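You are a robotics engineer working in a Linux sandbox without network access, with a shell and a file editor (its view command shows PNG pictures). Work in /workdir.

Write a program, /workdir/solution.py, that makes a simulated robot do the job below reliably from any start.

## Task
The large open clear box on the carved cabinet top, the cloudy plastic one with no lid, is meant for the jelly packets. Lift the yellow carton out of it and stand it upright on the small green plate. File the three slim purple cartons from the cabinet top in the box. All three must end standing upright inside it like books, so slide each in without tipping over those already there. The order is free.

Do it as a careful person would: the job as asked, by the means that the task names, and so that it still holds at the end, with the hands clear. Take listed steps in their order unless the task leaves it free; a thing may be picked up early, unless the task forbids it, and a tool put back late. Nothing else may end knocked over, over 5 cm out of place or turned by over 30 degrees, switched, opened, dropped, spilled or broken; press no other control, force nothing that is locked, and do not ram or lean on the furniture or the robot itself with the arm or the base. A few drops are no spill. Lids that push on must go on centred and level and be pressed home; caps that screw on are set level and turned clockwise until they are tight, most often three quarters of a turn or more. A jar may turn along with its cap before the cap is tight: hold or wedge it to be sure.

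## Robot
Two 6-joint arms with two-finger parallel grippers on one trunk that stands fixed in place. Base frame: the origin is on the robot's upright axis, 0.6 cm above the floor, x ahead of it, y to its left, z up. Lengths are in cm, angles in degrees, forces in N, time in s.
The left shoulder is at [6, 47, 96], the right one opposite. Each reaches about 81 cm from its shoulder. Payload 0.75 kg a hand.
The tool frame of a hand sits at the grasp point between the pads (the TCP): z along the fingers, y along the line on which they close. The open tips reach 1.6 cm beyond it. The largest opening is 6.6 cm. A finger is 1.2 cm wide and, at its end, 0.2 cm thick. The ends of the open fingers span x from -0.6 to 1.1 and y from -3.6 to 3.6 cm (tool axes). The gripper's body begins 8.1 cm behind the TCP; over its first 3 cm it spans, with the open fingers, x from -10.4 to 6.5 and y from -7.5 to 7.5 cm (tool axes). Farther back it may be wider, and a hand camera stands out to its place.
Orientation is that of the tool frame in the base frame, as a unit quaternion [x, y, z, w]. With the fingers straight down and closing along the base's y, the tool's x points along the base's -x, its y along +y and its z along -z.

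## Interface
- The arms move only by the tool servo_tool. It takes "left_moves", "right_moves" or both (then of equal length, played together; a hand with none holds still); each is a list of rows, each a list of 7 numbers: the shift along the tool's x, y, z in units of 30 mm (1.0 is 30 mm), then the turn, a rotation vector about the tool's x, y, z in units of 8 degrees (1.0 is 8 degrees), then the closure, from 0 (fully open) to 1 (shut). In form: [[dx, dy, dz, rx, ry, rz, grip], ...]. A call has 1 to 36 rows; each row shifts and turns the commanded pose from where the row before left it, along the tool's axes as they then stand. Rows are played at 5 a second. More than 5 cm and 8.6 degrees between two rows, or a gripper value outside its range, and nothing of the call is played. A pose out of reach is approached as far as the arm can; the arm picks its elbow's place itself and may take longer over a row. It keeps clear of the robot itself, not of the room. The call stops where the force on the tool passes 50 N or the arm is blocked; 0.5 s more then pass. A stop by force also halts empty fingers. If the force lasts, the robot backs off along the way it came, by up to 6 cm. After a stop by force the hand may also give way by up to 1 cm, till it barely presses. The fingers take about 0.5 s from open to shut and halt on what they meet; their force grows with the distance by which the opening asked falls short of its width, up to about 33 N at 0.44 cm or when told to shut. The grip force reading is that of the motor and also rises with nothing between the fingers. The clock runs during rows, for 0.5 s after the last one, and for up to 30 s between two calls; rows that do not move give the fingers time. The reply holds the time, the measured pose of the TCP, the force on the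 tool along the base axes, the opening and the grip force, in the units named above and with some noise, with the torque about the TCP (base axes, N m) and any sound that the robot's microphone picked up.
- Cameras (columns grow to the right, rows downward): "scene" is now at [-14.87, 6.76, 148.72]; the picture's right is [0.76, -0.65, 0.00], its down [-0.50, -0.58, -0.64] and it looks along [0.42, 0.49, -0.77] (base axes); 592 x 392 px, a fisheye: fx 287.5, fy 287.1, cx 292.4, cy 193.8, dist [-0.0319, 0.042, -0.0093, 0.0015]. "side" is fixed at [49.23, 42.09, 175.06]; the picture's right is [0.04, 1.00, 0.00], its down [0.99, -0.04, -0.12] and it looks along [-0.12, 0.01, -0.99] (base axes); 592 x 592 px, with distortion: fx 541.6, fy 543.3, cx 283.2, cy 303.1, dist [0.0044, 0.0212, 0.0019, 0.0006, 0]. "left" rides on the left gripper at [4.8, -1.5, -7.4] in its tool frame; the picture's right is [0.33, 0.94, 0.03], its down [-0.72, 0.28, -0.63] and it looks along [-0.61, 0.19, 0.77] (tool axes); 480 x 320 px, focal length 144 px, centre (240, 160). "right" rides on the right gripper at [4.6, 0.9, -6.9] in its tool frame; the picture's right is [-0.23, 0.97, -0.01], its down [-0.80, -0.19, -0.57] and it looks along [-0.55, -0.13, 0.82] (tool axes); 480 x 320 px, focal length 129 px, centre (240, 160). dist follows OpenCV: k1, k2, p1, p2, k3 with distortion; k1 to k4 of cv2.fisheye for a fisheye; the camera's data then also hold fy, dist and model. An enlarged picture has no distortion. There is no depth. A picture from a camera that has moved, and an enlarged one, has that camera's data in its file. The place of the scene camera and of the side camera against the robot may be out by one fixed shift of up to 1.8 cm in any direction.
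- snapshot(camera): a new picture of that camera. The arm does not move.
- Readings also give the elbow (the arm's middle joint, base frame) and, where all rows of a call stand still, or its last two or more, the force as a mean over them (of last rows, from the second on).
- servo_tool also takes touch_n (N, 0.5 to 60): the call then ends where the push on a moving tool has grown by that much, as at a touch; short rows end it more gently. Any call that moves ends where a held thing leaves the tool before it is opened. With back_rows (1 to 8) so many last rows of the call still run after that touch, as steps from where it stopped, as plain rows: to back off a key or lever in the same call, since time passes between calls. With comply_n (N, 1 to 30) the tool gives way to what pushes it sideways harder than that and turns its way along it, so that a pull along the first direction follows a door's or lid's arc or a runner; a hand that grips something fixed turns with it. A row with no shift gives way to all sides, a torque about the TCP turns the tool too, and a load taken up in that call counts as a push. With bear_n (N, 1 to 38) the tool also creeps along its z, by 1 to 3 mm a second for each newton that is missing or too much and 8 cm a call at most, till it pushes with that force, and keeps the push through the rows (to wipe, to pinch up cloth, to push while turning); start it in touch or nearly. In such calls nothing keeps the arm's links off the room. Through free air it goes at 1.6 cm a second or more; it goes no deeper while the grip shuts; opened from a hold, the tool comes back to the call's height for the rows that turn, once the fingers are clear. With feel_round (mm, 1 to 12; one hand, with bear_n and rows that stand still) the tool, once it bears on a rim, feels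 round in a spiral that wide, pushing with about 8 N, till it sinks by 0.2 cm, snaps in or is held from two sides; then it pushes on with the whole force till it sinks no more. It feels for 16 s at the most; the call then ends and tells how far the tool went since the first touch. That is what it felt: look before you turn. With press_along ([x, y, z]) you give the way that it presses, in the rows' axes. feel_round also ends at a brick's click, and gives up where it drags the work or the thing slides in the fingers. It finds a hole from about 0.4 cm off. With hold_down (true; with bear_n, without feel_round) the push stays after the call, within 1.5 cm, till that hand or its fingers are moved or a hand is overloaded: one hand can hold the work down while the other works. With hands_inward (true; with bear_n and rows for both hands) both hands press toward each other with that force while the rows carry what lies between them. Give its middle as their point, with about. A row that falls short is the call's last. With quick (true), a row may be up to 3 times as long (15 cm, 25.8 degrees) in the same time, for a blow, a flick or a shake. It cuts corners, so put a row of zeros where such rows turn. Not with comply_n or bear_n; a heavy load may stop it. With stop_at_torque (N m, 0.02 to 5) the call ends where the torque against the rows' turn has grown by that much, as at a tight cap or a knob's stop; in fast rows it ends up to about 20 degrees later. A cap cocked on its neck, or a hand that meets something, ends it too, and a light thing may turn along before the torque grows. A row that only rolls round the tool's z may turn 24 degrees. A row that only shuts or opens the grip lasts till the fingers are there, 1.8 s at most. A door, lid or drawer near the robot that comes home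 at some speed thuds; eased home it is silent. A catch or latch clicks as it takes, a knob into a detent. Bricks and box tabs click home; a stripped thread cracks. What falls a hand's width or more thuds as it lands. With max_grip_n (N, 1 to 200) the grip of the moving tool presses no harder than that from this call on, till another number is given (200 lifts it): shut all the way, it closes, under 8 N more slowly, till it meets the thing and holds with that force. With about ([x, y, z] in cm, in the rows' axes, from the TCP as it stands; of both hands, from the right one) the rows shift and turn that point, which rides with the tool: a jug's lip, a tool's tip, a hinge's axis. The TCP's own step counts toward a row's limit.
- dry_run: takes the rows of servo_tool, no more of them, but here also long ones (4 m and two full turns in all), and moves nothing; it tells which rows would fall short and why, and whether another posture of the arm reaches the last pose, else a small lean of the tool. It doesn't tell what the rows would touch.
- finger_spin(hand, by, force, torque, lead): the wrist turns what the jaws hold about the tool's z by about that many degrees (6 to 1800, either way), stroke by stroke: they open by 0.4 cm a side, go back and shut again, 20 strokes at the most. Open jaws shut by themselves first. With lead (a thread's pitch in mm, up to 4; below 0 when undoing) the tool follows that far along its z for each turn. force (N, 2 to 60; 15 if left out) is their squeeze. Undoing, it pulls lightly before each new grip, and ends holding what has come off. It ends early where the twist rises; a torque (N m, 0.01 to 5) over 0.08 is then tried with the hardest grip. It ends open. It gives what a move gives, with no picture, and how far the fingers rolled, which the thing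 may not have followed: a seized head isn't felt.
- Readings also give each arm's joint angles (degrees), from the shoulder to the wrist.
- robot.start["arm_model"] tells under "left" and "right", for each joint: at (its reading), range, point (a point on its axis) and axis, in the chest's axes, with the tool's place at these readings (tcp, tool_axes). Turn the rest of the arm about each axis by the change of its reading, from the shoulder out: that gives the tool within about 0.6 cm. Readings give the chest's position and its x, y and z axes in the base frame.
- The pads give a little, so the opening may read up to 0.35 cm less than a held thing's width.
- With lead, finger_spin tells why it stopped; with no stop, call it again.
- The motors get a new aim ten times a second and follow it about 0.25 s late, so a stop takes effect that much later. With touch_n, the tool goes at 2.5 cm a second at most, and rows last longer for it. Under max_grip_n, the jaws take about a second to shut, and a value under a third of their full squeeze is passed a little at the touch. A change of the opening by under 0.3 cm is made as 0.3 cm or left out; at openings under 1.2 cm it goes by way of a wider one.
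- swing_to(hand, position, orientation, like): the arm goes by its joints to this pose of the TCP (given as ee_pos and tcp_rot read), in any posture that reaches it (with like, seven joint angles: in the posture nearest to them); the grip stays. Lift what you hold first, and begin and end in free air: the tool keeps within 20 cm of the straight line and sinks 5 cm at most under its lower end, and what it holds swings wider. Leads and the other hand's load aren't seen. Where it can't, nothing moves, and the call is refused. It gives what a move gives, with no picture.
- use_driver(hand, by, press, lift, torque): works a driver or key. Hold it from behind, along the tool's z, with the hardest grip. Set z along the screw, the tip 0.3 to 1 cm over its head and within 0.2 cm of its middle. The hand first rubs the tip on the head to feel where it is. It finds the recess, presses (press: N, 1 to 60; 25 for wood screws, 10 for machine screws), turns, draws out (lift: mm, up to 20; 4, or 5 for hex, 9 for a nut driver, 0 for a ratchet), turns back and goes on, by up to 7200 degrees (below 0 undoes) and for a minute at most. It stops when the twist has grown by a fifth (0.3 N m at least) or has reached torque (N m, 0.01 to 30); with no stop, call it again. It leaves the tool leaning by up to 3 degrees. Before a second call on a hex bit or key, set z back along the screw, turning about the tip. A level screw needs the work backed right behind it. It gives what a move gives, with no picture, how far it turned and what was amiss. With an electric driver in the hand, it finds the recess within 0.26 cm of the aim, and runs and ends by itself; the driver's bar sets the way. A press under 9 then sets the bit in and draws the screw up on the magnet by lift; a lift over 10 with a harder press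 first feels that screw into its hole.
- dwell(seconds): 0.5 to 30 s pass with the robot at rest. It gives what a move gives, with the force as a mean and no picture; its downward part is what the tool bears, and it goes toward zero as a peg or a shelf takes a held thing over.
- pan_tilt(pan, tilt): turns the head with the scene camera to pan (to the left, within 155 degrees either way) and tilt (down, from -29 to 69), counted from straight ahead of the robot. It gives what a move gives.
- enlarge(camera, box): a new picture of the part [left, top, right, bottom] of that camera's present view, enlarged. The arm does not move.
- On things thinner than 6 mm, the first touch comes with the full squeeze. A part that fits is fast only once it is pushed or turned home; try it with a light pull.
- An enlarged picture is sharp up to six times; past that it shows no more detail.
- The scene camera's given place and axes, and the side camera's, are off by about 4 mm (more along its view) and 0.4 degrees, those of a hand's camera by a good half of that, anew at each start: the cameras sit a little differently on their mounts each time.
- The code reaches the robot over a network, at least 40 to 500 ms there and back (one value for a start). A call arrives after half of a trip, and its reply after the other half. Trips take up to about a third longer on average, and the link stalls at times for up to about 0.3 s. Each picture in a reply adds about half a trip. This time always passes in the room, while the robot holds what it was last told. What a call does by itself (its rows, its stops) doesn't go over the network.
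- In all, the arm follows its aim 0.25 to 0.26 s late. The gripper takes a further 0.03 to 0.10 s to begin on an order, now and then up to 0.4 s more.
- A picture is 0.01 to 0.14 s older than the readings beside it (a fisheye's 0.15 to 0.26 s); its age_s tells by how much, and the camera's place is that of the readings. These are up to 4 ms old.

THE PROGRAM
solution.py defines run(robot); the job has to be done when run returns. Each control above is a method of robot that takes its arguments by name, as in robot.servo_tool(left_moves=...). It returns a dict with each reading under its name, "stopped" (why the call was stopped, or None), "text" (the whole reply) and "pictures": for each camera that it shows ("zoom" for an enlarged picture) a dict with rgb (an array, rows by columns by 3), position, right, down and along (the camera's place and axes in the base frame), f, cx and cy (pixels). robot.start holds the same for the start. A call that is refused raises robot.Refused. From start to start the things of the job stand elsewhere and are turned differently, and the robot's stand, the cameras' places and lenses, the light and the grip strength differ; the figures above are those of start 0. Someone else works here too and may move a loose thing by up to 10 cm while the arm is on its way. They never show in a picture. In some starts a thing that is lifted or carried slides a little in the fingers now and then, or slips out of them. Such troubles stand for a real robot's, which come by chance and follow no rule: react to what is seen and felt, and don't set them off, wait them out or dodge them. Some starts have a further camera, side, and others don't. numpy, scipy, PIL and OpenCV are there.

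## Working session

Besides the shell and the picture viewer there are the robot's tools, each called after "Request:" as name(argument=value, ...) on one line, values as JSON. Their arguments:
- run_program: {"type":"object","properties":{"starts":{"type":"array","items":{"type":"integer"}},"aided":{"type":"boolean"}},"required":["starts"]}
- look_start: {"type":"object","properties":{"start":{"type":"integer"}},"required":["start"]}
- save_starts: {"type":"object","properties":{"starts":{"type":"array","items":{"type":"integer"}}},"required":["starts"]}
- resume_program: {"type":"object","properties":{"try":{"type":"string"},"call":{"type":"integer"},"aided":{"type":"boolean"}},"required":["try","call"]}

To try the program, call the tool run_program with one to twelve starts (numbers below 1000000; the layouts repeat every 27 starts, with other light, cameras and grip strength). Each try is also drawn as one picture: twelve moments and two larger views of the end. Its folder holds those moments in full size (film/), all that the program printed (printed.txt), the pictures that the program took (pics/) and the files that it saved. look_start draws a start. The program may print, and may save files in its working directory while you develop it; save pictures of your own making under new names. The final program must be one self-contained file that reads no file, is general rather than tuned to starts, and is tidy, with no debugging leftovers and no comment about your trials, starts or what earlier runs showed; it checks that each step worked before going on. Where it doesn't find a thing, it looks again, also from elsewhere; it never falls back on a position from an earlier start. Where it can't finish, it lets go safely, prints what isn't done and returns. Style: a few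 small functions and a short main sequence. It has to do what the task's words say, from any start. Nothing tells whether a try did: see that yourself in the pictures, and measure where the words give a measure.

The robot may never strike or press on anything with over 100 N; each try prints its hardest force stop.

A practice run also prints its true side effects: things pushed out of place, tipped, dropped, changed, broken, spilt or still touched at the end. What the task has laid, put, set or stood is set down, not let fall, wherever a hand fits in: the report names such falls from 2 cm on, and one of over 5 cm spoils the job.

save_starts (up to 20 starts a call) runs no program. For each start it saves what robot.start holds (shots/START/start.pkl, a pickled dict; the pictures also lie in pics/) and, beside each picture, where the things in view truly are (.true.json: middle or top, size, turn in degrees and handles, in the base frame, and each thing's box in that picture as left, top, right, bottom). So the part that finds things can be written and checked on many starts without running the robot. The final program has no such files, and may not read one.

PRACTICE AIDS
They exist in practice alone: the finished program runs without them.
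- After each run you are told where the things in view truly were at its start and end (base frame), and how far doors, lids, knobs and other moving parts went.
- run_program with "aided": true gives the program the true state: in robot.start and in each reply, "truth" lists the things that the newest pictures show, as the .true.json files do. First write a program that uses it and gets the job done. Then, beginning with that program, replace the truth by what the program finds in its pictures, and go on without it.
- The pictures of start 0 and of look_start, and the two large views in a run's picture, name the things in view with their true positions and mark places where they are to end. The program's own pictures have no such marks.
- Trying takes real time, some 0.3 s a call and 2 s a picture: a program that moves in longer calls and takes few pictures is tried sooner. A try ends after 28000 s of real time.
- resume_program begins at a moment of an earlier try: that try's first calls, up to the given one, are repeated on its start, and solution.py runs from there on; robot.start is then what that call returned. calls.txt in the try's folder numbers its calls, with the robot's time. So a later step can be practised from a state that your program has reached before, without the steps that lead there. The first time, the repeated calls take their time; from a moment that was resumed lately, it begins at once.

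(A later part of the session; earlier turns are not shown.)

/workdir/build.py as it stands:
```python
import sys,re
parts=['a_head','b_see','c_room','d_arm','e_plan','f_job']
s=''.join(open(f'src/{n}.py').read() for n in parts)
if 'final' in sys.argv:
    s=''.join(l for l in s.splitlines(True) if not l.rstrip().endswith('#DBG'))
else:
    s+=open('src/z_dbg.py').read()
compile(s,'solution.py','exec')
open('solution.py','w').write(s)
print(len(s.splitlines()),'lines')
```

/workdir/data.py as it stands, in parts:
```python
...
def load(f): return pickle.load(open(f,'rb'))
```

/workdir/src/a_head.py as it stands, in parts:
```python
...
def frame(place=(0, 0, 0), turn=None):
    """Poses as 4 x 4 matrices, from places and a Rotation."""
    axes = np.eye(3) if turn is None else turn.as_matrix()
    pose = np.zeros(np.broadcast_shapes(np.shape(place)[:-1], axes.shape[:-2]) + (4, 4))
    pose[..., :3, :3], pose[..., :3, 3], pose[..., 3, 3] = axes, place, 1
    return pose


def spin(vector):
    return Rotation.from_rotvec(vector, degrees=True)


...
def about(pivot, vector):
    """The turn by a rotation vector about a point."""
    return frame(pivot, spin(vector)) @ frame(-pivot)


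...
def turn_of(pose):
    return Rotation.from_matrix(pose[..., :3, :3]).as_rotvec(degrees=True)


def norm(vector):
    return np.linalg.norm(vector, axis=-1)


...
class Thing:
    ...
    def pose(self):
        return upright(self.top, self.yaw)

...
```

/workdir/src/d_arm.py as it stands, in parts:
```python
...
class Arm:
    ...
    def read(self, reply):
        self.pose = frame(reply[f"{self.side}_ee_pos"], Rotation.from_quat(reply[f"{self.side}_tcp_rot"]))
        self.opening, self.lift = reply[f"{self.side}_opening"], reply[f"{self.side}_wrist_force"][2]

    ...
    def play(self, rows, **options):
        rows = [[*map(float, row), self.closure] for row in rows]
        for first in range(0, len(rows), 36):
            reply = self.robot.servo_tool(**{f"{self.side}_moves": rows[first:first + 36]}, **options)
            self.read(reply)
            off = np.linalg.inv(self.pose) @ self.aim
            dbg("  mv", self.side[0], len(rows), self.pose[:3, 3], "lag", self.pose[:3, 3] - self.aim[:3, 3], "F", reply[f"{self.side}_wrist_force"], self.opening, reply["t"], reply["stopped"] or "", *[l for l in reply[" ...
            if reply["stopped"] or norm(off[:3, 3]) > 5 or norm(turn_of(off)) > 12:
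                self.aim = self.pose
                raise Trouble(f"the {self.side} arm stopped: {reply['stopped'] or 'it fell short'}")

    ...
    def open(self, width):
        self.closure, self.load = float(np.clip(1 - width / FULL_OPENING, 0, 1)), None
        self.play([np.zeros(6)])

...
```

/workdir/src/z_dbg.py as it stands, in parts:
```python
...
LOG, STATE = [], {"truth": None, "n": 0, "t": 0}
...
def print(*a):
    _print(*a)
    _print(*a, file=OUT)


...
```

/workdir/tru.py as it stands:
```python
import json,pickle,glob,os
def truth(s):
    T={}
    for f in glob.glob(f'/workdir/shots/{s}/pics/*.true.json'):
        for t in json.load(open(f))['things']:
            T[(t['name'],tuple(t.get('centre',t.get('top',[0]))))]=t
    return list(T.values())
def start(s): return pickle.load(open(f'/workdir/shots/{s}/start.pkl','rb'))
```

```bash
cd /workdir && ls runs/007_start4; cat runs/007_start4/dbg.txt | cut -c1-330
```

```text
calls.txt
dbg.txt
film
film.png
log.pkl
pics
printed.txt
solution.py
  mv l 14 [ 32.24  47.47 121.54] lag [ 0.25  0.47 -0.48] F [2.2, -1.3, -8.6] 6.6 3.4 
  mv r 11 [ 32.18 -46.8  121.47] lag [ 0.19  0.2  -0.55] F [3.8, 0.8, -7.7] 6.6 6.2 
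SCENE #9 box [44.6 -6.5 62.9] 87 q1.82 | pla [46. 23. 53.] 0 q1.99 E[ 4.9  1.2 -7.9] -1 | yel [44.4 -6.5 67.8] -3 q1.76 E[ 4.9 -1.3 -6.4] -0 | pur [47.1 10.5 62.4] 8 q1.87 E[ 5.2  0.1 -6.8] 0 | pur [ 46.7 -25.   62.4] 150 q1.80 E[ 5.3 -2.9 -6.8] 3 | pur [ 44.8 -34.2  62.4] 89 q1.76 E[ 5.2 -3.8 -6.8] 1
  mv r 15 [ 32.47 -11.59  88.17] lag [ 0.1  -0.26  0.39] F [-6.5, -10.9, 2.6] 6.6 17.8 
  sight [-4.05  2.34  4.42] 0.43 [-1.93 -1.76] q 1.35 0.81 0.0
  sight [ 0.97  8.31 -6.39] 21.24 [ 0.71 -2.81] q 0.76 0.44 0.0
  sight [-1.85  6.68 -2.56] 19.41 [ 0.05 -1.21] q 0.79 0.41 0.0
  sight [-4.92  2.23  3.27] -0.84 [-3.32  1.55] q 1.48 0.9 0.0
  SIGHT #11 [39.92 -4.66 71.05] -3.28 off [-3.32  1.55  0.67] E [ 0.42  0.54 -3.1 ] -0.28 size [10.4  3.8 14.5]
gauge 0.92 [-1.35  0.77 -1.15] 57.78 [ 7.57  2.81 10.08] [10.41  3.79 14.67]
SCENE #12 box [38.9 -5.3 68.4] 87 q1.82 E[-0.6 -0.1 -1.4] 0 | pla [40.2 21.9 59.2] 0 q1.99 E[-0.9  0.1 -1.7] -1 | yel [38.7 -5.3 72.9] -3 q1.76 E[-0.8 -0.1 -1.3] -0 | pur [41.2 10.4 67.9] 8 q1.86 E[-0.7 -0.  -1.3] 0 | pur [ 40.8 -22.4  67.9] 150 q1.82 E[-0.6 -0.3 -1.3] 3 | pur [ 39.1 -30.9  67.9] 89 q1.77 E[-0.5 -0.5 -1.3] 1
  mv r 3 [32.03 -8.72 82.55] lag [ 0.11 -0.31  0.66] F [-6.7, -11.1, 4.7] 6.6 24.4 
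  sight [0.76 0.41 0.89] -0.0 [-2.24 -1.42] q 1.58 0.78 0.0
  sight [0.77 0.43 0.89] 0.05 [-2.11 -1.44] q 1.58 0.78 0.0
  sight [-6.73 -0.87 -0.05] 3.09 [0.07 0.  ] q 0.22 0.02 0.25
  SIGHT #14 [39.7  -5.28 73.78] -3.13 off [-2.24 -1.42  0.  ] E [ 0.2  -0.08 -0.37] -0.13 size [10.4  3.8 14.5]
gauge 1.0 [-0.25  0.73 -0.48] 58.77 [ 7.54  2.8  10.04] [10.37  3.77 14.61]
SCENE #15 box [39.8 -5.3 69.4] 87 q1.82 E[ 0.3 -0.1 -0.4] 0 | pla [41.1 21.8 60.2] 0 q1.99 E[ 0.  -0.  -0.7] -1 | yel [39.6 -5.3 73.8] -3 q1.76 E[ 0.1 -0.1 -0.3] -0 | pur [42.1 10.3 68.8] 8 q1.86 E[ 0.2 -0.1 -0.4] 0 | pur [ 41.7 -22.3  68.8] 150 q1.81 E[ 0.3 -0.2 -0.4] 3 | pur [ 40.  -30.8  68.8] 89 q1.76 E[ 0.4 -0.4 -0.4] 1
  mv r 17 [ 31.68 -47.11 122.25] lag [-0.31 -0.11  0.23] F [-6.1, 2.3, -12.6] 6.6 32.3 
SCENE #17 box [39.8 -5.3 69.4] 87 q1.86 | pla [41.1 21.8 60.2] 0 q1.99 E[ 0.  -0.  -0.7] -1 | yel [39.6 -5.3 73.8] -3 q1.76 E[ 0.1 -0.1 -0.3] -0 | pur [42.1 10.3 68.8] 8 q1.89 E[ 0.2 -0.1 -0.4] 0 | pur [ 41.7 -22.4  68.8] 150 q1.77 E[ 0.3 -0.3 -0.4] 3 | pur [ 40.  -30.9  68.8] 89 q1.77 E[ 0.4 -0.5 -0.4] 1
plan [[7.0]]
TRANSFER yellow [39.63 -5.29 73.84] -3.3 left 25.0 -4.0 to [41.12 21.79 74.29] 10.0 7.05
  mv l 21 [35.21 -4.59 79.17] lag [-0.03 -0.04  0.51] F [-6.7, 18.0, 4.4] 6.3 39.6 
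  sight [ 0.06  0.5  -0.3 ] 4.44 [ 3.43 -1.1 ] q 1.75 0.77 0.0
  sight [ 0.47  0.56 -1.76] 3.71 [1.26 3.92] q 1.61 0.67 0.0
  SIGHT #19 [39.68 -4.98 73.54] -2.41 off [ 3.43 -1.1  -3.55] E [ 0.18  0.22 -0.61] 0.59 size [10.4  3.8 14.5]
  mv l 4 [36.34 -4.82 76.42] lag [ 0.04 -0.35  0.8 ] F [-2.7, 4.9, 4.5] 6.3 41.3 
  mv l 2 [36.32 -4.59 76.15] lag [ 0.1  -0.44  0.82] F [1.5, -4.9, 3.5] 6.3 42.4 
  mv l 5 [38.24 -4.61 71.11] lag [-0.03 -0.12  0.55] F [-10.6, 18.6, 6.4] 6.3 44.0 
  mv l 2 [38.51 -5.09 71.31] lag [ 0.12 -0.28  0.48] F [-7.1, 14.3, 5.6] 6.3 45.2 
  LOOK #24 carton [39.5, -5.2, 66.9] rel [ 0.99 -0.13  2.84] yaw -3.91 tilt 0 foot [59.6, 74.1] hand [ 0.91 -7.82 24.14]
  mv l 2 [38.6  -5.02 71.36] lag [ 0.21 -0.21  0.53] F [-0.7, -0.4, 3.7] 3.77 47.6 
  LOOK #26 carton [39.5, -5.2, 66.8] rel [ 0.9  -0.2   2.69] yaw -4.02 tilt 0 foot [59.6, 74.1] hand [ 1.02 -7.84 24.13]
  mv l 10 [38.15 -4.32 83.21] lag [-0.22  0.61 -2.75] F [-0.1, 0.3, -10.1] 3.77 50.4 
  LOOK #28 carton [39.1, -4.1, 78.7] rel [0.96 0.19 2.74] yaw -3.67 tilt 3 foot [71.3, 86.2] hand [ 1.67 -5.02 22.91]
  mv l 13 [39.78 21.37 76.79] lag [-0.04 -0.19  0.66] F [2.4, -3.0, 3.8] 3.77 53.7 
  LOOK #31 carton [41.0, 21.7, 72.3] rel [1.26 0.11 2.76] yaw -4.35 tilt 7 foot [64.8, 79.8] hand [10.35 -1.01 25.08]
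changed 0
  hanging [ 0.1  -0.48  0.06  7.28 -0.95 -3.11] 0.45 0.54
  HANG #31 expE [ 0.1  -0.18 -0.65] 4.36 fitE [ 0.26  0.3  -0.54] 1.21 tilt fit 6.36 true 7
  mv l 3 [39.79 21.28 75.25] lag [ 0.09 -0.56  0.62] F [1.7, -2.9, 4.4] 3.77 55.3 
  mv l 2 [39.42 21.93 74.78] lag [-0.14 -0.28  0.11] F [3.8, -4.9, -1.0] 3.77 56.4 
  mv l 2 [39.33 22.18 74.75] lag [-0.47  0.25 -0.43] F [-2.1, -0.2, -2.8] 3.77 57.4 
  mv l 2 [39.46 22.   74.85] lag [-0.66  0.6  -0.87] F [-0.6, 2.5, -7.2] 3.77 58.4 
  mv l 3 [40.18 21.35 74.58] lag [-0.14  0.3   0.46] F [-7.1, 7.7, 6.5] 3.77 59.6 
  contact [ 0.53 -0.3   2.52]
  LOOK #37 carton [41.5, 21.0, 70.0] rel [ 1.2  -0.64  2.67] yaw -4.23 tilt 2 foot [62.6, 77.4] hand [13.23 -8.47 24.79]
  mv l 2 [40.15 21.33 74.58] lag [-0.17  0.28  0.18] F [-5.8, 7.3, 3.0] 3.75 60.8 
  mv l 1 [40.15 21.24 74.64] lag [-0.17  0.19  0.24] F [-5.3, 7.4, 4.1] 6.17 61.8 
  mv l 8 [39.69 21.55 84.15] lag [-0.46  0.31 -0.99] F [-0.4, 0.5, -9.5] 6.15 64.0 
  mv l 14 [ 31.63  47.52 121.91] lag [-0.36  0.52 -0.11] F [-4.2, -2.5, -11.5] 6.15 67.5 
SCENE #42 box [39.8 -5.3 69.4] 87 q2.00 | pla [41.  21.6 60.2] 0 q1.14 E[ 0.  -0.1 -0.7] 0 | yel [40.7 22.2 74.3] 14 q1.52 E[-0.3  0.7 -0.5] 2 | pur [42.1 10.3 68.8] 8 q1.90 E[ 0.2 -0.1 -0.4] -0 | pur [ 41.7 -22.4  68.8] 150 q1.78 E[ 0.3 -0.3 -0.4] 3 | pur [ 40.  -30.8  68.8] 89 q1.77 E[ 0.4 -0.4 -0.4] 1
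plan [[inf, 18.9, 7.0], [6.4, 6.3, 7.8], [6.4, 6.3, 7.8]]
TRANSFER purple [ 39.96 -30.84  68.82] 88.76 right 10.0 0.0 to [39.78 -5.35 69.27] -2.8 6.34
  mv r 16 [ 40.2  -33.1   74.47] lag [0.29 0.01 0.36] F [-9.0, -4.2, 7.1] 5.0 75.0 
  sight [-0.15  0.05  1.45] -0.82 [-3.61 -0.19] q 1.43 0.6 0.0
  sight [-0.14  0.07  1.41] -0.63 [-3.64 -0.17] q 1.46 0.63 0.0
  sight [ 1.84  1.49 -1.95] -14.24 [-1.23 -0.89] q 0.98 0.42 0.01
  sight [-0.15 -2.96 -0.14] -11.94 [-0.34 -0.06] q 0.45 0.12 0.01
  SIGHT #44 [ 39.87 -30.77  70.23] 88.63 off [-3.64 -0.17  0.5 ] E [ 0.27 -0.37  1.03] 0.63 size [ 7.6  2.8 10. ]
  mv r 2 [ 40.42 -32.1   73.49] lag [0.88 0.34 0.57] F [2.0, 1.4, 6.8] 5.0 76.5 
  mv r 2 [ 39.75 -32.43  73.16] lag [0.81 0.34 0.44] F [-0.3, 0.7, 3.0] 5.0 77.5 
  mv r 5 [ 39.35 -31.42  68.7 ] lag [0.3  0.08 0.62] F [-8.5, -3.8, 9.8] 5.0 79.0 
  mv r 2 [ 39.83 -31.09  68.46] lag [0.27 0.15 0.56] F [-8.3, -4.0, 8.6] 5.0 80.1 
  LOOK #49 carton [39.6, -30.4, 64.2] rel [0.68 0.26 0.74] yaw 0.1 tilt 0 foot [59.2, 69.2] hand [87.9   0.17 13.56]
  mv r 2 [ 39.95 -31.08  68.43] lag [0.39 0.16 0.53] F [-8.5, -3.0, 8.5] 2.77 82.8 
  LOOK #51 carton [39.6, -30.3, 64.3] rel [0.77 0.38 0.87] yaw 0.87 tilt 1 foot [59.2, 69.3] hand [88.13  0.06 13.48]
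  mv r 10 [ 39.45 -31.23  82.21] lag [-0.41 -0.07 -0.89] F [-0.5, -0.2, -12.2] 2.77 85.6 
  LOOK #53 carton [39.2, -30.8, 77.9] rel [0.42 0.26 0.69] yaw 0.01 tilt 1 foot [72.8, 83.0] hand [87.99  1.63 13.55]
  mv r 16 [39.51 -5.59 82.32] lag [ 0.12 -0.26  0.19] F [-11.5, -16.3, 0.8] 2.77 89.6 
  LOOK #56 carton [40.4, -5.9, 78.2] rel [ 0.9  -0.27  0.88] yaw -1.13 tilt 4 foot [73.0, 83.3] hand [-2.87  0.15 10.45]
changed 0
  hanging [-0.03  0.21 -0.15 -3.96 -1.15  0.24] 0.62 0.38
  HANG #56 expE [-0.47  0.3   0.81] 1.13 fitE [-0.4   0.16  0.67] 1.41 tilt fit 4.14 true 4
  mv r 3 [39.59 -5.05 81.31] lag [0.33 0.12 0.68] F [2.4, 2.6, 5.0] 2.77 91.3 
  mv r 2 [39.27 -5.29 80.75] lag [0.23 0.26 0.61] F [1.5, 2.4, 4.5] 2.77 92.3 
  mv r 4 [39.47 -5.49 76.31] lag [0.32 0.2  0.6 ] F [-1.7, -0.1, 4.9] 2.77 93.7 
  mv r 4 [39.51 -5.73 72.43] lag [ 0.45 -0.1   0.71] F [-4.5, -6.2, 5.7] 2.77 95.1 
  mv r 4 [39.42 -5.54 68.94] lag [ 0.5  -0.22  0.75] F [-9.9, -14.0, 9.6] 2.77 96.5 
  contact [ 0.04 -0.11  1.24]
  LOOK #62 carton [40.0, -5.6, 64.7] rel [ 0.58 -0.03  0.76] yaw 0.04 tilt 1 foot [59.6, 69.7] hand [-3.04  3.91  8.74]
  mv r 2 [39.43 -5.54 68.94] lag [ 0.51 -0.22  0.3 ] F [3.6, 4.6, 0.6] 2.77 97.7 
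  mv r 1 [39.42 -5.54 68.94] lag [ 0.5  -0.22  0.3 ] F [1.8, 4.4, 1.2] 4.17 98.7 
  mv r 8 [39.5  -6.08 77.78] lag [ 0.08 -0.54 -1.66] F [10.6, 13.9, -8.5] 4.17 100.9 
  mv r 18 [ 31.93 -47.17 121.81] lag [-0.06 -0.17 -0.21] F [0.9, 2.0, -8.4] 4.17 105.1 
SCENE #67 box [39.8 -5.4 69.4] 87 q1.95 | pla [41.  21.7 60.2] 0 q1.11 E[ 0.  -0.  -0.7] 0 | yel [40.7 22.2 74.3] 13 q1.52 E[-0.3  0.7 -0.5] 1 | pur [42.1 10.3 68.8] 8 q1.82 E[ 0.2 -0.1 -0.4] -0 | pur [40.  -5.3 69.3] -2 q1.78 E[ 0.1 -0.1 -0.3] -0 | pur [ 41.7 -22.4  68.8] 149 q1.71 E[ 0.3 -0.3 -0.4] 2
plan [[inf, 18.3, 7.0], [6.2, 0.0, 7.7], [6.4, 6.4, 7.8]]
TRANSFER purple [ 41.7  -22.36  68.82] 328.92 right 5.0 0.0 to [ 39.5  -11.15  69.27] -2.72 6.38
  mv r 17 [ 40.41 -21.57  74.82] lag [ 0.11 -0.05  0.71] F [-9.4, -7.9, 6.2] 4.97 112.6 
  sight [-0.57  0.09 -0.09] 0.07 [-0.66  1.48] q 1.91 0.95 0.02
  sight [-1.14  0.45  0.48] -2.13 [-0.4   2.81] q 1.42 0.62 0.04
  sight [-2.05  1.55  0.69] -2.48 [0.29 0.3 ] q 0.83 0.33 0.0
  sight [-1.49  1.33  0.7 ] -2.94 [ 0.16 -0.09] q 1.06 0.28 0.01
  SIGHT #69 [ 41.12 -22.28  68.73] 328.93 off [-0.66  1.48 -0.06] E [-0.28 -0.18 -0.47] 1.93 size [ 7.6  2.8 10. ]
  mv r 4 [ 40.59 -21.26  71.95] lag [0.58 0.37 0.87] F [1.4, 1.2, 5.6] 4.97 114.4 
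  mv r 2 [ 39.79 -21.78  71.36] lag [0.26 0.27 0.45] F [3.5, 4.7, 1.0] 4.97 115.4 
  mv r 2 [ 39.79 -21.96  71.42] lag [-0.06 -0.02  0.08] F [-8.0, -6.4, -0.2] 4.97 116.4 
  mv r 2 [ 40.   -21.83  71.53] lag [-0.18 -0.17 -0.18] F [-6.6, -4.4, 0.2] 4.97 117.5 
  mv r 5 [ 41.24 -21.92  67.8 ] lag [0.11 0.09 0.6 ] F [-9.2, -5.6, 7.5] 4.97 119.1 
  mv r 2 [ 41.17 -22.11  67.07] lag [0.33 0.16 0.64] F [-6.6, -4.0, 7.0] 4.97 120.1 
  LOOK #76 carton [41.4, -22.1, 64.2] rel [0.19 0.13 2.13] yaw -2.19 tilt 0 foot [59.2, 69.2] hand [-30.81   1.96   6.24]
  mv r 2 [ 41.22 -22.06  67.07] lag [0.38 0.21 0.64] F [-1.2, 0.5, 4.2] 2.83 122.3 
  LOOK #78 carton [41.4, -22.1, 64.2] rel [0.18 0.06 2.13] yaw -2.2 tilt 0 foot [59.2, 69.2] hand [-30.8    2.1    6.32]
  mv r 10 [ 40.42 -22.62  80.26] lag [-0.53 -0.44 -1.35] F [-0.2, -1.1, -10.7] 2.83 125.0 
  LOOK #80 carton [40.7, -22.9, 77.4] rel [ 0.39 -0.09  2.14] yaw -3.48 tilt 3 foot [72.4, 82.5] hand [-31.52  -0.54   5.28]
  mv r 8 [ 39.35 -11.24  82.54] lag [ 0.04 -0.1   0.41] F [-11.9, -12.1, 2.2] 2.8 127.9 
  LOOK #83 carton [39.7, -11.5, 79.6] rel [ 0.36 -0.24  2.06] yaw -4.12 tilt 4 foot [74.5, 84.7] hand [-2.88 -0.21  5.28]
changed 0
  hanging [ 0.26  0.12  0.49 -3.35  0.43 -3.26] 0.69 0.31
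  HANG #83 expE [-0.14  0.24 -0.38] 4.12 fitE [0.06 0.06 0.13] 0.85 tilt fit 3.55 true 4
  mv r 3 [ 39.26 -10.91  81.02] lag [0.23 0.14 0.39] F [4.6, 4.9, 2.3] 2.8 129.5 
  mv r 4 [ 39.03 -11.16  76.82] lag [0.19 0.13 0.67] F [-0.6, 0.2, 4.1] 2.8 130.9 
  mv r 4 [ 38.97 -11.48  72.48] lag [ 0.09 -0.2   0.61] F [-7.4, -8.5, 6.0] 2.8 132.3 
  mv r 4 [ 39.13 -11.39  68.22] lag [ 0.15 -0.44  0.57] F [-8.3, -11.1, 8.5] 2.8 133.8 
  mv r 2 [ 39.19 -11.2   67.73] lag [ 0.21 -0.25  0.63] F [-8.9, -10.5, 7.4] 2.8 134.8 
  mv r 2 [ 39.36 -11.    67.6 ] lag [ 0.38 -0.05  1.05] F [-9.0, -10.5, 13.1] 2.8 135.8 
  contact [0.29 0.15 0.54]
  LOOK #90 carton [39.5, -11.1, 64.6] rel [ 0.14 -0.1   2.  ] yaw -3.18 tilt 1 foot [59.6, 69.7] hand [0.18 3.43 5.86]
  mv r 2 [ 39.34 -11.03  67.61] lag [ 0.36 -0.08  0.43] F [-8.2, -8.7, 4.4] 2.8 136.9 
  mv r 1 [ 39.35 -10.96  67.62] lag [ 0.37 -0.01  0.44] F [2.3, 1.9, 2.3] 4.2 137.9 
  mv r 8 [ 39.31 -11.38  76.85] lag [-0.04 -0.42 -1.27] F [7.6, 9.3, -9.3] 4.2 140.2 
  mv r 17 [ 31.92 -47.1  121.94] lag [-0.07 -0.1  -0.08] F [0.9, 1.2, -8.7] 4.2 144.2 
SCENE #95 box [39.6 -5.9 69.4] 87 q1.98 | pla [41.  21.7 60.2] 0 q1.19 E[ 0.  -0.  -0.7] 0 | yel [40.7 22.2 74.3] 13 q1.52 E[-0.3  0.7 -0.5] 1 | pur [42.1 10.3 68.8] 8 q1.88 E[ 0.2 -0.1 -0.4] 0 | pur [ 39.5 -11.7  69.3] -2 q1.78 E[ 0.1 -0.1 -0.3] 0 | pur [39.9 -5.8 69.3] -2 q1.78 E[ 0.1 -0.1 -0.3] -0
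plan [[inf, 21.8, 7.0], [0.0, 7.7, 8.8], [6.3, 0.0, 7.3]]
TRANSFER purple [42.13 10.28 68.82] 8.1 left 10.0 0.0 to [39.19  0.04 69.27] -2.5 6.99
  mv l 19 [40.08 10.   74.79] lag [0.19 0.04 0.68] F [-10.2, 11.8, 5.4] 4.97 151.9 
  sight [-0.12  0.63  0.24] 4.04 [4.87 0.28] q 1.84 0.86 0.0
  sight [-0.21  0.58 -0.48] 2.56 [1.8  3.51] q 1.77 0.8 0.0
  sight [-2.31 -0.54  1.26] 3.85 [ 0.05 -0.68] q 0.62 0.23 0.01
  sight [-2.26 -0.47  1.23] 3.78 [ 0.04 -0.73] q 0.59 0.22 0.01
  SIGHT #97 [42.03 10.88 69.05] 8.91 off [ 4.87  0.28 -3.23] E [ 0.13  0.48 -0.15] 0.91 size [ 7.6  2.8 10. ]
  mv l 3 [40.59 10.18 72.5 ] lag [ 0.4  -0.41  1.07] F [2.7, -3.0, 5.5] 4.97 153.5 
  mv l 2 [40.29 10.67 71.97] lag [ 0.31 -0.36  0.93] F [2.6, -3.5, 4.4] 4.97 154.5 
  mv l 5 [41.   11.03 66.99] lag [-0.33 -0.15  0.57] F [-9.1, 10.0, 7.7] 4.97 156.1 
  mv l 2 [41.64 10.92 67.25] lag [-0.33 -0.05  0.47] F [-9.5, 7.7, 7.5] 4.97 157.1 
  LOOK #102 carton [41.9, 10.4, 64.2] rel [ 0.14 -0.56  1.95] yaw -4.2 tilt 0 foot [59.2, 69.2] hand [12.2  -4.48  9.45]
  mv l 2 [41.87 10.87 67.31] lag [-0.1  -0.1   0.53] F [-4.1, 4.7, 4.6] 2.75 159.4 
  LOOK #104 carton [42.1, 10.7, 64.3] rel [ 0.19 -0.22  1.99] yaw -5.27 tilt 3 foot [59.2, 69.4] hand [12.27 -4.97  9.63]
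  mv l 10 [41.07 11.24 80.3 ] lag [-0.57  0.42 -1.63] F [-0.3, 0.9, -10.0] 2.75 162.2 
  LOOK #106 carton [41.4, 11.3, 77.3] rel [ 0.34 -0.01  2.  ] yaw -4.79 tilt 1 foot [72.3, 82.4] hand [12.79 -3.1   8.08]
  mv l 5 [38.82  0.28 82.68] lag [0.03 0.22 0.55] F [-12.5, 20.9, 0.2] 2.75 164.0 
  LOOK #109 carton [39.3, 0.6, 79.9] rel [0.47 0.34 2.22] yaw -4.02 tilt 3 foot [74.8, 85.0] hand [-1.98 -0.28 10.22]
changed 0
  hanging [ 0.14  0.24  0.25  2.7  -0.95 -2.47] 0.64 0.36
  HANG #109 expE [-0.08 -0.35 -0.54] 4.02 fitE [ 0.17  0.12 -0.28] 1.53 tilt fit 2.69 true 3
  mv l 3 [38.54 -0.62 81.45] lag [-0.05 -0.11  0.82] F [1.0, -3.0, 4.0] 2.75 165.6 
  mv l 2 [38.47 -0.48 81.12] lag [-0.19 -0.3   0.76] F [2.0, -5.1, 3.5] 2.75 166.6 
  mv l 4 [38.77 -0.32 76.8 ] lag [-0.04 -0.32  0.88] F [0.9, -3.5, 5.0] 2.75 168.0 
  mv l 4 [38.68 -0.1  72.69] lag [ 0.03 -0.13  0.89] F [1.3, -0.2, 5.4] 2.75 169.4 
  mv l 4 [38.49 -0.01 68.08] lag [-0.09  0.15  0.43] F [-11.0, 17.4, 7.7] 2.75 171.0 
  mv l 2 [38.52 -0.03 67.61] lag [-0.06  0.13  0.51] F [-10.8, 17.6, 7.2] 2.75 172.0 
  mv l 2 [38.65 -0.18 67.43] lag [ 0.07 -0.02  0.88] F [-8.8, 13.3, 9.6] 2.75 173.0 
  contact [0.04 0.11 0.09]
  LOOK #117 carton [38.9, -0.1, 64.6] rel [0.25 0.08 2.17] yaw -4.39 tilt 0 foot [59.6, 69.6] hand [ 0.39 -2.33  9.05]
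  mv l 2 [38.65 -0.19 67.44] lag [ 0.07 -0.03  0.36] F [-8.5, 14.0, 6.0] 2.75 174.2 
  mv l 1 [38.67 -0.2  67.6 ] lag [ 0.09 -0.04  0.52] F [-11.6, 19.4, 6.9] 4.15 175.2 
  mv l 8 [38.37  0.2  76.37] lag [-0.3   0.4  -1.73] F [12.3, -20.2, -8.8] 4.15 177.4 
  mv l 20 [ 32.18  47.42 121.68] lag [ 0.19  0.42 -0.34] F [0.6, -1.6, -9.5] 4.15 182.1 
SCENE #122 box [39.6 -5.7 69.4] 88 q2.00 | pla [41.  21.7 60.2] 0 q1.28 E[ 0.  -0.  -0.7] 0 | yel [40.7 22.2 74.3] 13 q1.50 E[-0.3  0.7 -0.5] 1 | pur [39.9 -5.6 69.3] -2 q1.78 E[ 0.2 -0.1 -0.3] -0 | pur [ 39.5 -11.6  69.3] -2 q1.77 E[ 0.1 -0.2 -0.3] 0 | pur [38.9 -0.  69.3] -5 q1.73 E[ 0.1 -0.  -0.3] -1
missing [] left 0
cpu 29
```

View /workdir/runs/007_start4/film.png

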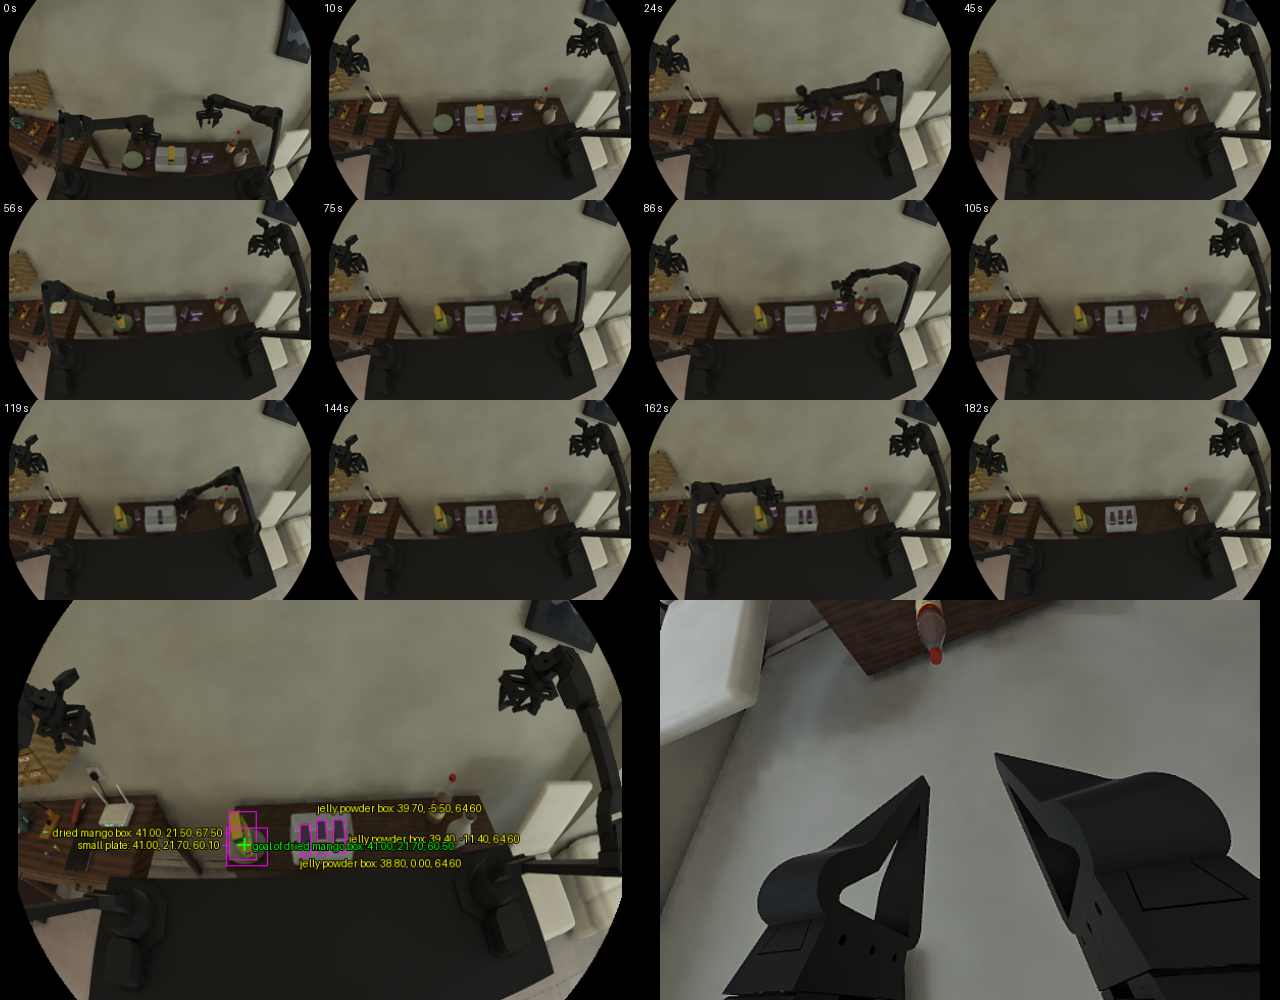

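```bash
cd /workdir && python3 - <<'E'
s=open('src/d_arm.py').read()
s=s.replace('''            if reply["stopped"] or norm(off''','''            LOG.append(("aim", STATE["n"], (self.side, self.aim.copy(), self.pose.copy(), self.load is not None, rows), None))  #DBG
            if reply["stopped"] or norm(off''')
open('src/d_arm.py','w').write(s)
E
python3 build.py
```

```text
1102 lines
```

Request:
run_program(starts=[0,21,10], aided=true)

```text
start 0: the program ran to its end; ended at 211 s after 121 calls; force stops 0; side effects: none; picture: runs/008_start0/film.png
truly, at the start (base frame, cm): dried mango box middle [42.9, 41.0, 74.9], turned -176.0 degrees; small plate middle [40.9, 75.5, 67.2], turned 155.0 degrees; jelly powder box middle [36.6, 57.6, 71.9], turned 167.0 degrees; jelly powder box middle [41.8, 9.0, 71.9], turned -151.0 degrees; jelly powder box middle [56.6, 23.6, 71.9], turned -150.0 degrees; vase middle [48.4, -10.7, 76.6], turned -172.0 degrees; food box middle [42.9, 41.0, 72.2], turned -86.0 degrees; winter melon tea can middle [58.2, 60.7, 72.9], turned 149.0 degrees
truly, at the end (base frame, cm): dried mango box middle [41.0, 75.6, 75.6], turned -141.0 degrees; small plate middle [40.9, 75.6, 67.2], turned 155.0 degrees; jelly powder box middle [42.8, 47.4, 72.3], turned -176.0 degrees; jelly powder box middle [43.3, 33.9, 72.3], turned -176.0 degrees; jelly powder box middle [43.3, 40.7, 72.3], turned -176.0 degrees
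truly, parts that move: carved cabinet left door turns from 0 (shut) to 100 (open) degrees: 0 at the start, 0 to 0 on the way, 0 at the end; carved cabinet right door turns from 0 (shut) to 100 (open) degrees: 0 at the start, 0 to 0 on the way, 0 at the end
missing [] left 0

start 21: the program ran to its end; ended at 204 s after 135 calls; force stops 0; side effects: jelly powder box is still touched; picture: runs/008_start21/film.png
truly, at the start (base frame, cm): dried mango box middle [56.2, 20.2, 79.8], turned -179.0 degrees; small plate middle [52.5, 50.6, 71.7], turned 63.0 degrees; jelly powder box middle [49.9, 36.4, 76.7], turned 36.0 degrees; jelly powder box middle [56.6, -21.4, 76.7], turned 19.0 degrees; jelly powder box middle [61.6, -9.1, 76.7], turned 22.0 degrees; food box middle [56.2, 20.2, 77.0], turned -89.0 degrees
truly, at the end (base frame, cm): dried mango box middle [52.6, 50.6, 80.7], turned -171.0 degrees; small plate middle [52.5, 50.6, 71.7], turned 63.0 degrees; jelly powder box middle [56.5, 26.0, 77.1], turned 3.0 degrees; food box top [56.3, 19.4, 71.1], turned -88.0 degrees; jelly powder box middle [35.1, -45.0, 113.4], turned 6.0 degrees; jelly powder box middle [56.5, 13.4, 77.1], turned 180.0 degrees
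truly, parts that move: carved cabinet left door turns from 0 (shut) to 100 (open) degrees: 0 at the start, 0 to 0 on the way, 0 at the end; carved cabinet right door turns from 0 (shut) to 100 (open) degrees: 0 at the start, 0 to 0 on the way, 0 at the end
TROUBLE the right arm stopped: it fell short
missing ['a purple carton'] left 0

start 10: the program ran to its end; ended at 166 s after 116 calls; force stops 0; side effects: none; picture: runs/008_start10/film.png
truly, at the start (base frame, cm): dried mango box middle [54.5, -4.7, 78.3], turned 176.0 degrees; small plate middle [58.3, 33.2, 70.4], turned -142.0 degrees; jelly powder box middle [52.2, 12.8, 75.2], turned 150.0 degrees; food box top [54.5, -4.7, 69.8], turned -94.0 degrees; jelly powder box middle [61.4, -22.7, 75.2], turned 124.0 degrees; jelly powder box middle [50.2, -24.0, 75.2], turned -178.0 degrees; food box middle [54.5, -4.7, 75.5], turned -94.0 degrees
truly, at the end (base frame, cm): dried mango box middle [58.2, 33.0, 79.1], turned 160.0 degrees; small plate middle [58.2, 33.1, 70.4], turned -141.0 degrees; jelly powder box middle [50.8, 1.6, 75.6], turned -177.0 degrees; food box top [52.9, -3.7, 69.8], turned -89.0 degrees; jelly powder box middle [53.6, -9.5, 75.6], turned -177.0 degrees; jelly powder box middle [53.7, -3.1, 75.6], turned -176.0 degrees
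truly, parts that move: carved cabinet right door turns from 0 (shut) to 100 (open) degrees: 0 at the start, 0 to 0 on the way, 0 at the end; carved cabinet left door turns from 0 (shut) to 100 (open) degrees: 0 at the start, 0 to 0 on the way, 0 at the end
missing [] left 0
```

```bash
cd /workdir; cat > j1.py <<'E'
exec(''.join(open(f'src/{n}.py').read() for n in('a_head',)))
import pickle,glob,sys
from tru import start
np.set_printoptions(precision=2,suppress=True,linewidth=200)
def mk(side,s):
    st=start(s);m=st['arm_model'][side]
    at=np.array(m['at']);P=np.array(m['point']);A=np.array(m['axis']);T=np.eye(4);T[:3,:3]=np.array(m['tool_axes']).T;T[:3,3]=m['tcp']
    def fk(q):
        M=frame(st['chest position'])
        for p,a,d in zip(P,A,q-at): M=M@about(p,a*d)
        return M@T
    return fk
def ik(fk,T,q0):
    idx=[0,1,3,4,5,6]
    def r(d):
        q=q0.copy();q[idx]+=d;E=np.linalg.inv(T)@fk(q);return np.r_[E[:3,3],turn_of(E)]
    return least_squares(r,np.zeros(6),method='lm').x
import matplotlib
E
python3 j1.py; python3 - <<'E'
import pickle
L=pickle.load(open('/workdir/runs/008_start0/log.pkl','rb'))
r=[l for l in L if l[0]=='servo_tool'][5][2]
print(r.keys()); print(r['text'])
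E
```

```text
dict_keys(['stopped', 'text', 't', 'left_ee_pos', 'left_tcp_rot', 'left_wrist_force', 'left_ft_torque', 'left_opening', 'left_grasp_force', 'left_joint angles', 'left_elbow', 'right_ee_pos', 'right_tcp_rot', 'right_wrist_force', 'right_ft_torque', 'right_opening', 'right_grasp_force', 'right_joint angles', 'right_elbow', "left joints allow a turn about the tool's z of", 'chest position', 'chest axes', 'head pan, tilt', 'pictures'])
t: 39.8
left_ee_pos: [40.83, 41.3, 87.04]
left_tcp_rot: [-0.031, 0.995, 0.005, 0.092]
left_wrist_force: [2.8, 0.8, 6.0]
left_ft_torque: [0.0, 0.33, 0.04]
left_opening: 6.59
left_grasp_force: 0.2
left_joint angles: [10.9, 4.6, 0.0, 124.1, -4.2, 41.2, 17.4]
left_elbow: [14.2, 45.4, 125.4]
right_ee_pos: [32.01, -47.42, 121.53]
right_tcp_rot: [0.003, 0.968, 0.012, 0.25]
right_wrist_force: [3.7, 1.8, 0.8]
right_ft_torque: [-0.05, 0.39, -0.05]
right_opening: 6.59
right_grasp_force: 0.1
right_joint angles: [-2.9, -30.5, 0.0, 92.3, 2.7, 89.4, -2.0]
right_elbow: [-4.11, -46.5, 124.9]
left joints allow a turn about the tool's z of: [190.0, -150.0]
chest position: [-0.01, -0.0, 95.99]
chest axes: [[1.0, 0.0, 0.0], [0.0, 1.0, 0.0], [0.0, 0.0, 1.0]]
head pan, tilt: [31.5, 50.1]Traceback (most recent call last):
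  File "/workdir/j1.py", line 18, in <module>
    import matplotlib
ModuleNotFoundError: No module named 'matplotlib'
```

```bash
cd /workdir && sed -i '/import matplotlib/d' j1.py && cat >> j1.py <<'E'
D=[]
for s in (0,21,10):
    L=pickle.load(open(f'runs/008_start{s}/log.pkl','rb'));R={l[1]:l[2] for l in L if l[0]=='servo_tool'}
    fks={a:mk(a,s) for a in('left','right')};prev={}
    for l in L:
        if l[0]!='aim':continue
        side,aim,pose,load,rows=l[2];q=np.array(R[l[1]][side+'_joint angles']);fk=fks[side]
        q6=q[[0,1,3,4,5,6]]
        base=ik(fk,pose,q);qa=q6+ik(fk,aim,q)-base
        rr=[r for r in rows if norm(r[:6])>0]
        if rr:
            r=np.array(rr[-1]);b=aim@np.linalg.inv(frame(r[:3]*3,spin(r[3:6]*8)));last=qa-(q6+ik(fk,b,q)-base)
        else:last=np.zeros(6)
        D.append((s,side,l[1],load,q6,qa,last,base,np.array(R[l[1]][side+'_wrist_force']),np.array(R[l[1]][side+'_ft_torque']),pose,aim))
pickle.dump(D,open('tmp/j.pkl','wb'))
for s in (0,21,10):
  for side in('left','right'):
    d=[x for x in D if x[0]==s and x[1]==side]
    if len(d)<5:continue
    lag=np.array([x[5]-x[4] for x in d]);last=np.array([x[6] for x in d]);print(s,side,len(d),'base',np.array([x[7] for x in d]).std(0))
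    for j in range(6):
        p=lag[last[:,j]>0.4,j];n=lag[last[:,j]<-0.4,j]
        f=lambda v:np.percentile(v,[10,50,90]) if len(v) else ''
        print('  j',j,'+',len(p),f(p),'-',len(n),f(n),'all',np.percentile(lag[:,j],[2,98]))
E
python3 j1.py; python3 - <<'E'
import pickle,numpy as np
np.set_printoptions(precision=2,suppress=True,linewidth=200,sign=' ',floatmode='fixed')
D=pickle.load(open('/workdir/tmp/j.pkl','rb'))
d=[x for x in D if x[0]==0 and x[1]=='left']
for a,b in list(zip(d,d[1:]))[3:32]:
    print(b[2],int(b[3]),'dcmd',(b[5]-a[5]).round(1),'last',b[6].round(1),'lag',b[5]-b[4])
E
```

```text
0 left 75 base [0.05 0.04 0.07 0.09 0.08 0.11]
  j 0 + 8 [-0.32  0.06  0.17] - 7 [-0.62 -0.33 -0.02] all [-0.45  0.31]
  j 1 + 37 [-0.19  0.14  0.6 ] - 18 [-2.81 -1.52 -0.05] all [-2.81  0.69]
  j 2 + 22 [0.23 0.53 0.92] - 21 [-0.73 -0.27  0.2 ] all [-0.73  1.2 ]
  j 3 + 8 [-0.23  0.05  0.46] - 8 [-0.48  0.14  0.23] all [-1.06  0.79]
  j 4 + 18 [-0.18  0.01  0.24] - 40 [-0.93 -0.5  -0.24] all [-1.01  0.27]
  j 5 + 7 [-0.05  0.15  0.34] - 19 [-0.66 -0.34  0.08] all [-0.66  0.51]
21 left 54 base [0.04 0.05 0.1  0.07 0.09 0.08]
  j 0 + 6 [-0.04  0.2   0.74] - 5 [0.12 1.02 1.7 ] all [-0.22  1.65]
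  j 1 + 28 [-0.13  0.13  0.64] - 13 [-3.01 -0.26 -0.03] all [-3.07  0.72]
  j 2 + 19 [0.13 0.51 1.19] - 14 [-1.15 -0.24  0.21] all [-1.16  1.39]
  j 3 + 6 [-1.21 -1.   -0.21] - 6 [-0.77 -0.38 -0.01] all [-1.12  0.28]
  j 4 + 14 [-0.1   0.11  0.51] - 27 [-0.79 -0.37 -0.06] all [-0.88  0.52]
  j 5 + 7 [-0.12  0.12  0.38] - 12 [-0.46 -0.12  0.96] all [-0.47  1.  ]
21 right 29 base [0.04 0.07 0.14 0.09 0.11 0.1 ]
  j 0 + 6 [0.14 0.29 1.49] - 3 [-6.14  1.55  2.64] all [-3.61  2.36]
  j 1 + 14 [0.42 0.64 2.63] - 6 [-3.37 -1.97  0.08] all [-3.22  3.6 ]
  j 2 + 7 [-0.09  0.63  1.67] - 12 [-1.18 -0.55 -0.07] all [-1.3   2.07]
  j 3 + 3 [-1.19 -0.15  0.01] - 3 [-0.96 -0.39  3.75] all [-1.76  2.2 ]
  j 4 + 10 [-0.18  0.25  0.36] - 11 [-0.82 -0.47 -0.22] all [-0.83  0.47]
  j 5 + 6 [-2.03  0.34  0.74] - 5 [-0.18  0.05  1.43] all [-1.92  1.27]
10 left 36 base [0.05 0.07 0.13 0.22 0.11 0.24]
  j 0 + 1 [0.16 0.16 0.16] - 10 [-0.14 -0.04  1.47] all [-0.15  1.61]
  j 1 + 18 [0.17 0.48 0.91] - 9 [-2.53 -0.83 -0.08] all [-2.57  1.03]
  j 2 + 4 [-0.4   0.03  1.21] - 16 [-0.95 -0.39  0.14] all [-1.2   1.43]
  j 3 + 14 [-1.24  0.18  1.5 ] - 6 [-0.51 -0.26  0.21] all [-1.76  1.53]
  j 4 + 12 [-0.37 -0.03  0.21] - 9 [-0.93 -0.64 -0.27] all [-0.95  0.25]
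  j 5 + 6 [-0.37  0.35  0.48] - 19 [-1.87 -0.1   0.81] all [-1.92  1.38]
10 right 35 base [0.03 0.06 0.15 0.06 0.11 0.06]
  j 0 + 2 [0.01 0.05 0.09] - 8 [-0.35  0.42  1.7 ] all [-0.35  1.71]
  j 1 + 17 [-0.28  0.4   0.68] - 8 [-1.99 -0.47 -0.16] all [-2.96  0.79]
  j 2 + 10 [0.56 1.22 1.67] - 14 [-0.98 -0.22  1.13] all [-1.03  1.77]
  j 3 + 9 [-1.56 -0.44  0.25] - 4 [-0.88 -0.43 -0.29] all [-1.58  0.26]
  j 4 + 13 [-0.61  0.07  0.57] - 17 [-0.96 -0.72 -0.07] all [-1.33  0.58]
  j 5 + 8 [-0.07  0.32  0.8 ] - 8 [-0.09  0.45  1.07] all [-0.26  1.1 ]
18 0 dcmd [ 11.10  35.80  32.50  -3.70 -48.00  17.30] last [ 0.00  2.50  1.50 -0.30 -4.00  0.40] lag [ 0.19  0.39  0.38  0.52 -0.29 -0.22]
20 0 dcmd [ 0.30  2.20  1.40 -0.90 -4.40 -2.40] last [ 0.10  1.10  0.70 -0.30 -2.20 -1.30] lag [ 0.20  0.25  0.54  0.21 -0.25 -0.29]
21 0 dcmd [-0.50  8.60 -0.40 -1.30 -8.30  0.70] last [-0.10  2.20 -0.30 -0.40 -2.00  0.20] lag [-0.01  0.39 -0.01  0.02 -0.30  0.38]
23 0 dcmd [ 0.00  0.00 -0.10  0.20  0.10 -0.20] last [ 0.00  0.00  0.00  0.00  0.00  0.00] lag [ 0.00  0.42 -0.08  0.17 -0.16 -0.20]
25 1 dcmd [ -0.20 -18.60 -13.50   2.40  31.50  -3.20] last [-0.00 -1.40 -2.50  0.10  3.90 -0.30] lag [-0.21 -1.73 -0.32  0.44 -0.04 -0.62]
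27 1 dcmd [-50.90  26.20  -9.70   3.30 -15.40 -12.30] last [-0.00  4.00  2.40  0.00 -6.40 -0.00] lag [-0.17 -0.08  0.22 -0.61 -0.18  0.33]
30 1 dcmd [ 0.90  1.30  1.10 -1.70 -2.10 -0.80] last [ 0.50  0.70  0.60 -0.80 -1.10 -0.40] lag [ 0.16 -0.19  0.46 -1.21 -0.48  0.53]
31 1 dcmd [ 0.30  1.90  0.90 -0.50 -2.90  0.10] last [ 0.20  0.90  0.40 -0.40 -1.40  0.20] lag [ 0.04  0.47  0.42 -1.04 -0.68  0.47]
33 1 dcmd [ 0.10 -0.40 -0.10 -0.10  0.50 -0.00] last [-0.00 -0.40 -0.10  0.00  0.50 -0.00] lag [ 0.03  0.08  0.35 -1.02 -0.22  0.43]
34 0 dcmd [ 0.00  0.00 -0.10 -0.10  0.10  0.10] last [ 0.00  0.00  0.00  0.00  0.00  0.00] lag [ 0.05  0.09  0.26 -1.08 -0.04  0.49]
35 0 dcmd [ -0.10 -10.30  -7.10   1.40  17.20  -0.90] last [-0.00 -1.10 -1.40  0.00  2.50 -0.00] lag [ 0.04 -1.91 -0.31 -0.55 -0.17  0.36]
36 0 dcmd [ 39.00 -46.70  -4.90   1.00  31.60   1.80] last [ 6.10 -0.40 -4.50 -1.30  3.20  2.80] lag [-0.49 -0.44 -0.73  0.21  0.35 -0.32]
38 0 dcmd [-24.20  40.60  39.10   5.30 -53.50 -42.50] last [-0.00  3.20  0.90  0.50 -4.10 -0.60] lag [-0.17  0.55  0.55 -0.57 -0.58 -0.06]
40 0 dcmd [ 0.80  1.90  1.70  1.10 -4.30 -3.00] last [ 0.40  0.90  0.80  0.60 -2.20 -1.50] lag [-0.22  0.41  0.67  0.05 -0.82 -0.67]
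41 0 dcmd [ 1.10  9.60 -1.00  3.00 -8.70 -2.10] last [ 0.30  2.40 -0.40  0.90 -2.10 -0.70] lag [-0.20  0.60 -0.21 -0.09 -0.64 -0.25]
42 0 dcmd [ 0.00  0.10 -0.90 -0.50  0.20  0.70] last [ 0.00  0.00 -0.70 -0.30  0.20  0.60] lag [-0.15  0.56 -0.27 -0.54 -0.29  0.15]
44 0 dcmd [ 0.00 -0.00 -0.00  0.10 -0.10 -0.10] last [ 0.00  0.00  0.00  0.00  0.00  0.00] lag [-0.23  0.55 -0.08 -0.62 -0.22  0.37]
46 1 dcmd [  0.20 -24.90  -8.40  -4.80  33.40   6.30] last [ 0.00 -2.10 -2.00 -0.20  4.20  0.40] lag [ 0.02 -1.15 -0.21 -0.50 -0.16  0.35]
48 1 dcmd [20.60  8.60 -8.80 -4.40  0.70 42.50] last [ 4.50  2.80 -3.20 -0.90  0.70  9.90] lag [ 0.05  0.54 -0.43 -0.17  0.05  0.13]
51 1 dcmd [ 1.60  0.80  2.50 -1.30 -4.70 -0.90] last [ 0.80  0.40  1.20 -0.60 -2.30 -0.50] lag [-0.24  0.30  0.52  0.14 -0.54 -0.78]
52 1 dcmd [-0.30  5.10  4.10  0.00 -9.10 -0.60] last [-0.10  1.40  0.90  0.00 -2.30 -0.20] lag [-0.20  0.36  0.38  0.06 -0.32 -0.14]
53 1 dcmd [-0.00  5.50  1.70 -0.20 -7.10  0.80] last [ 0.00  1.90  0.50 -0.10 -2.40  0.30] lag [-0.14  0.31  0.71 -0.02 -0.67  0.32]
54 1 dcmd [ 0.10  7.00  1.20 -0.60 -8.40  1.00] last [ 0.00  1.80  0.20 -0.20 -2.00  0.30] lag [-0.07  0.24  0.84  0.39 -0.73 -0.08]
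55 1 dcmd [ 0.00  1.00 -0.10  0.00 -0.80 -0.00] last [ 0.00  0.90 -0.00 -0.10 -0.90  0.10] lag [-0.04  0.31  0.76  0.40 -0.71 -0.18]
56 1 dcmd [ 0.00  0.90 -0.00 -0.20 -0.90  0.20] last [ 0.00  0.90 -0.00 -0.10 -0.90  0.10] lag [-0.04  1.05  0.72  0.40 -0.84 -0.17]
58 1 dcmd [ 0.00 -0.90  0.00  0.10  0.90 -0.10] last [-0.00 -0.90  0.00  0.10  0.90 -0.10] lag [-0.02  0.16  0.74  0.46  0.03 -0.23]
59 0 dcmd [-0.10 -0.10  0.00  0.30 -0.10 -0.10] last [ 0.00  0.00  0.00  0.00  0.00  0.00] lag [ 0.01  0.10  0.56 -0.07 -0.18  0.27]
60 0 dcmd [ -0.10 -15.50  -4.00   0.80  19.10  -1.30] last [-0.00 -1.90 -0.90  0.10  2.80 -0.10] lag [-0.06 -1.38 -0.12  0.19  0.00 -0.54]
61 0 dcmd [  0.20 -39.60 -27.10   1.10  43.40  -0.70] last [ 0.00 -0.40 -5.90  0.10  4.10  0.00] lag [ 0.27 -0.53 -0.74 -0.27  0.34  0.33]
```

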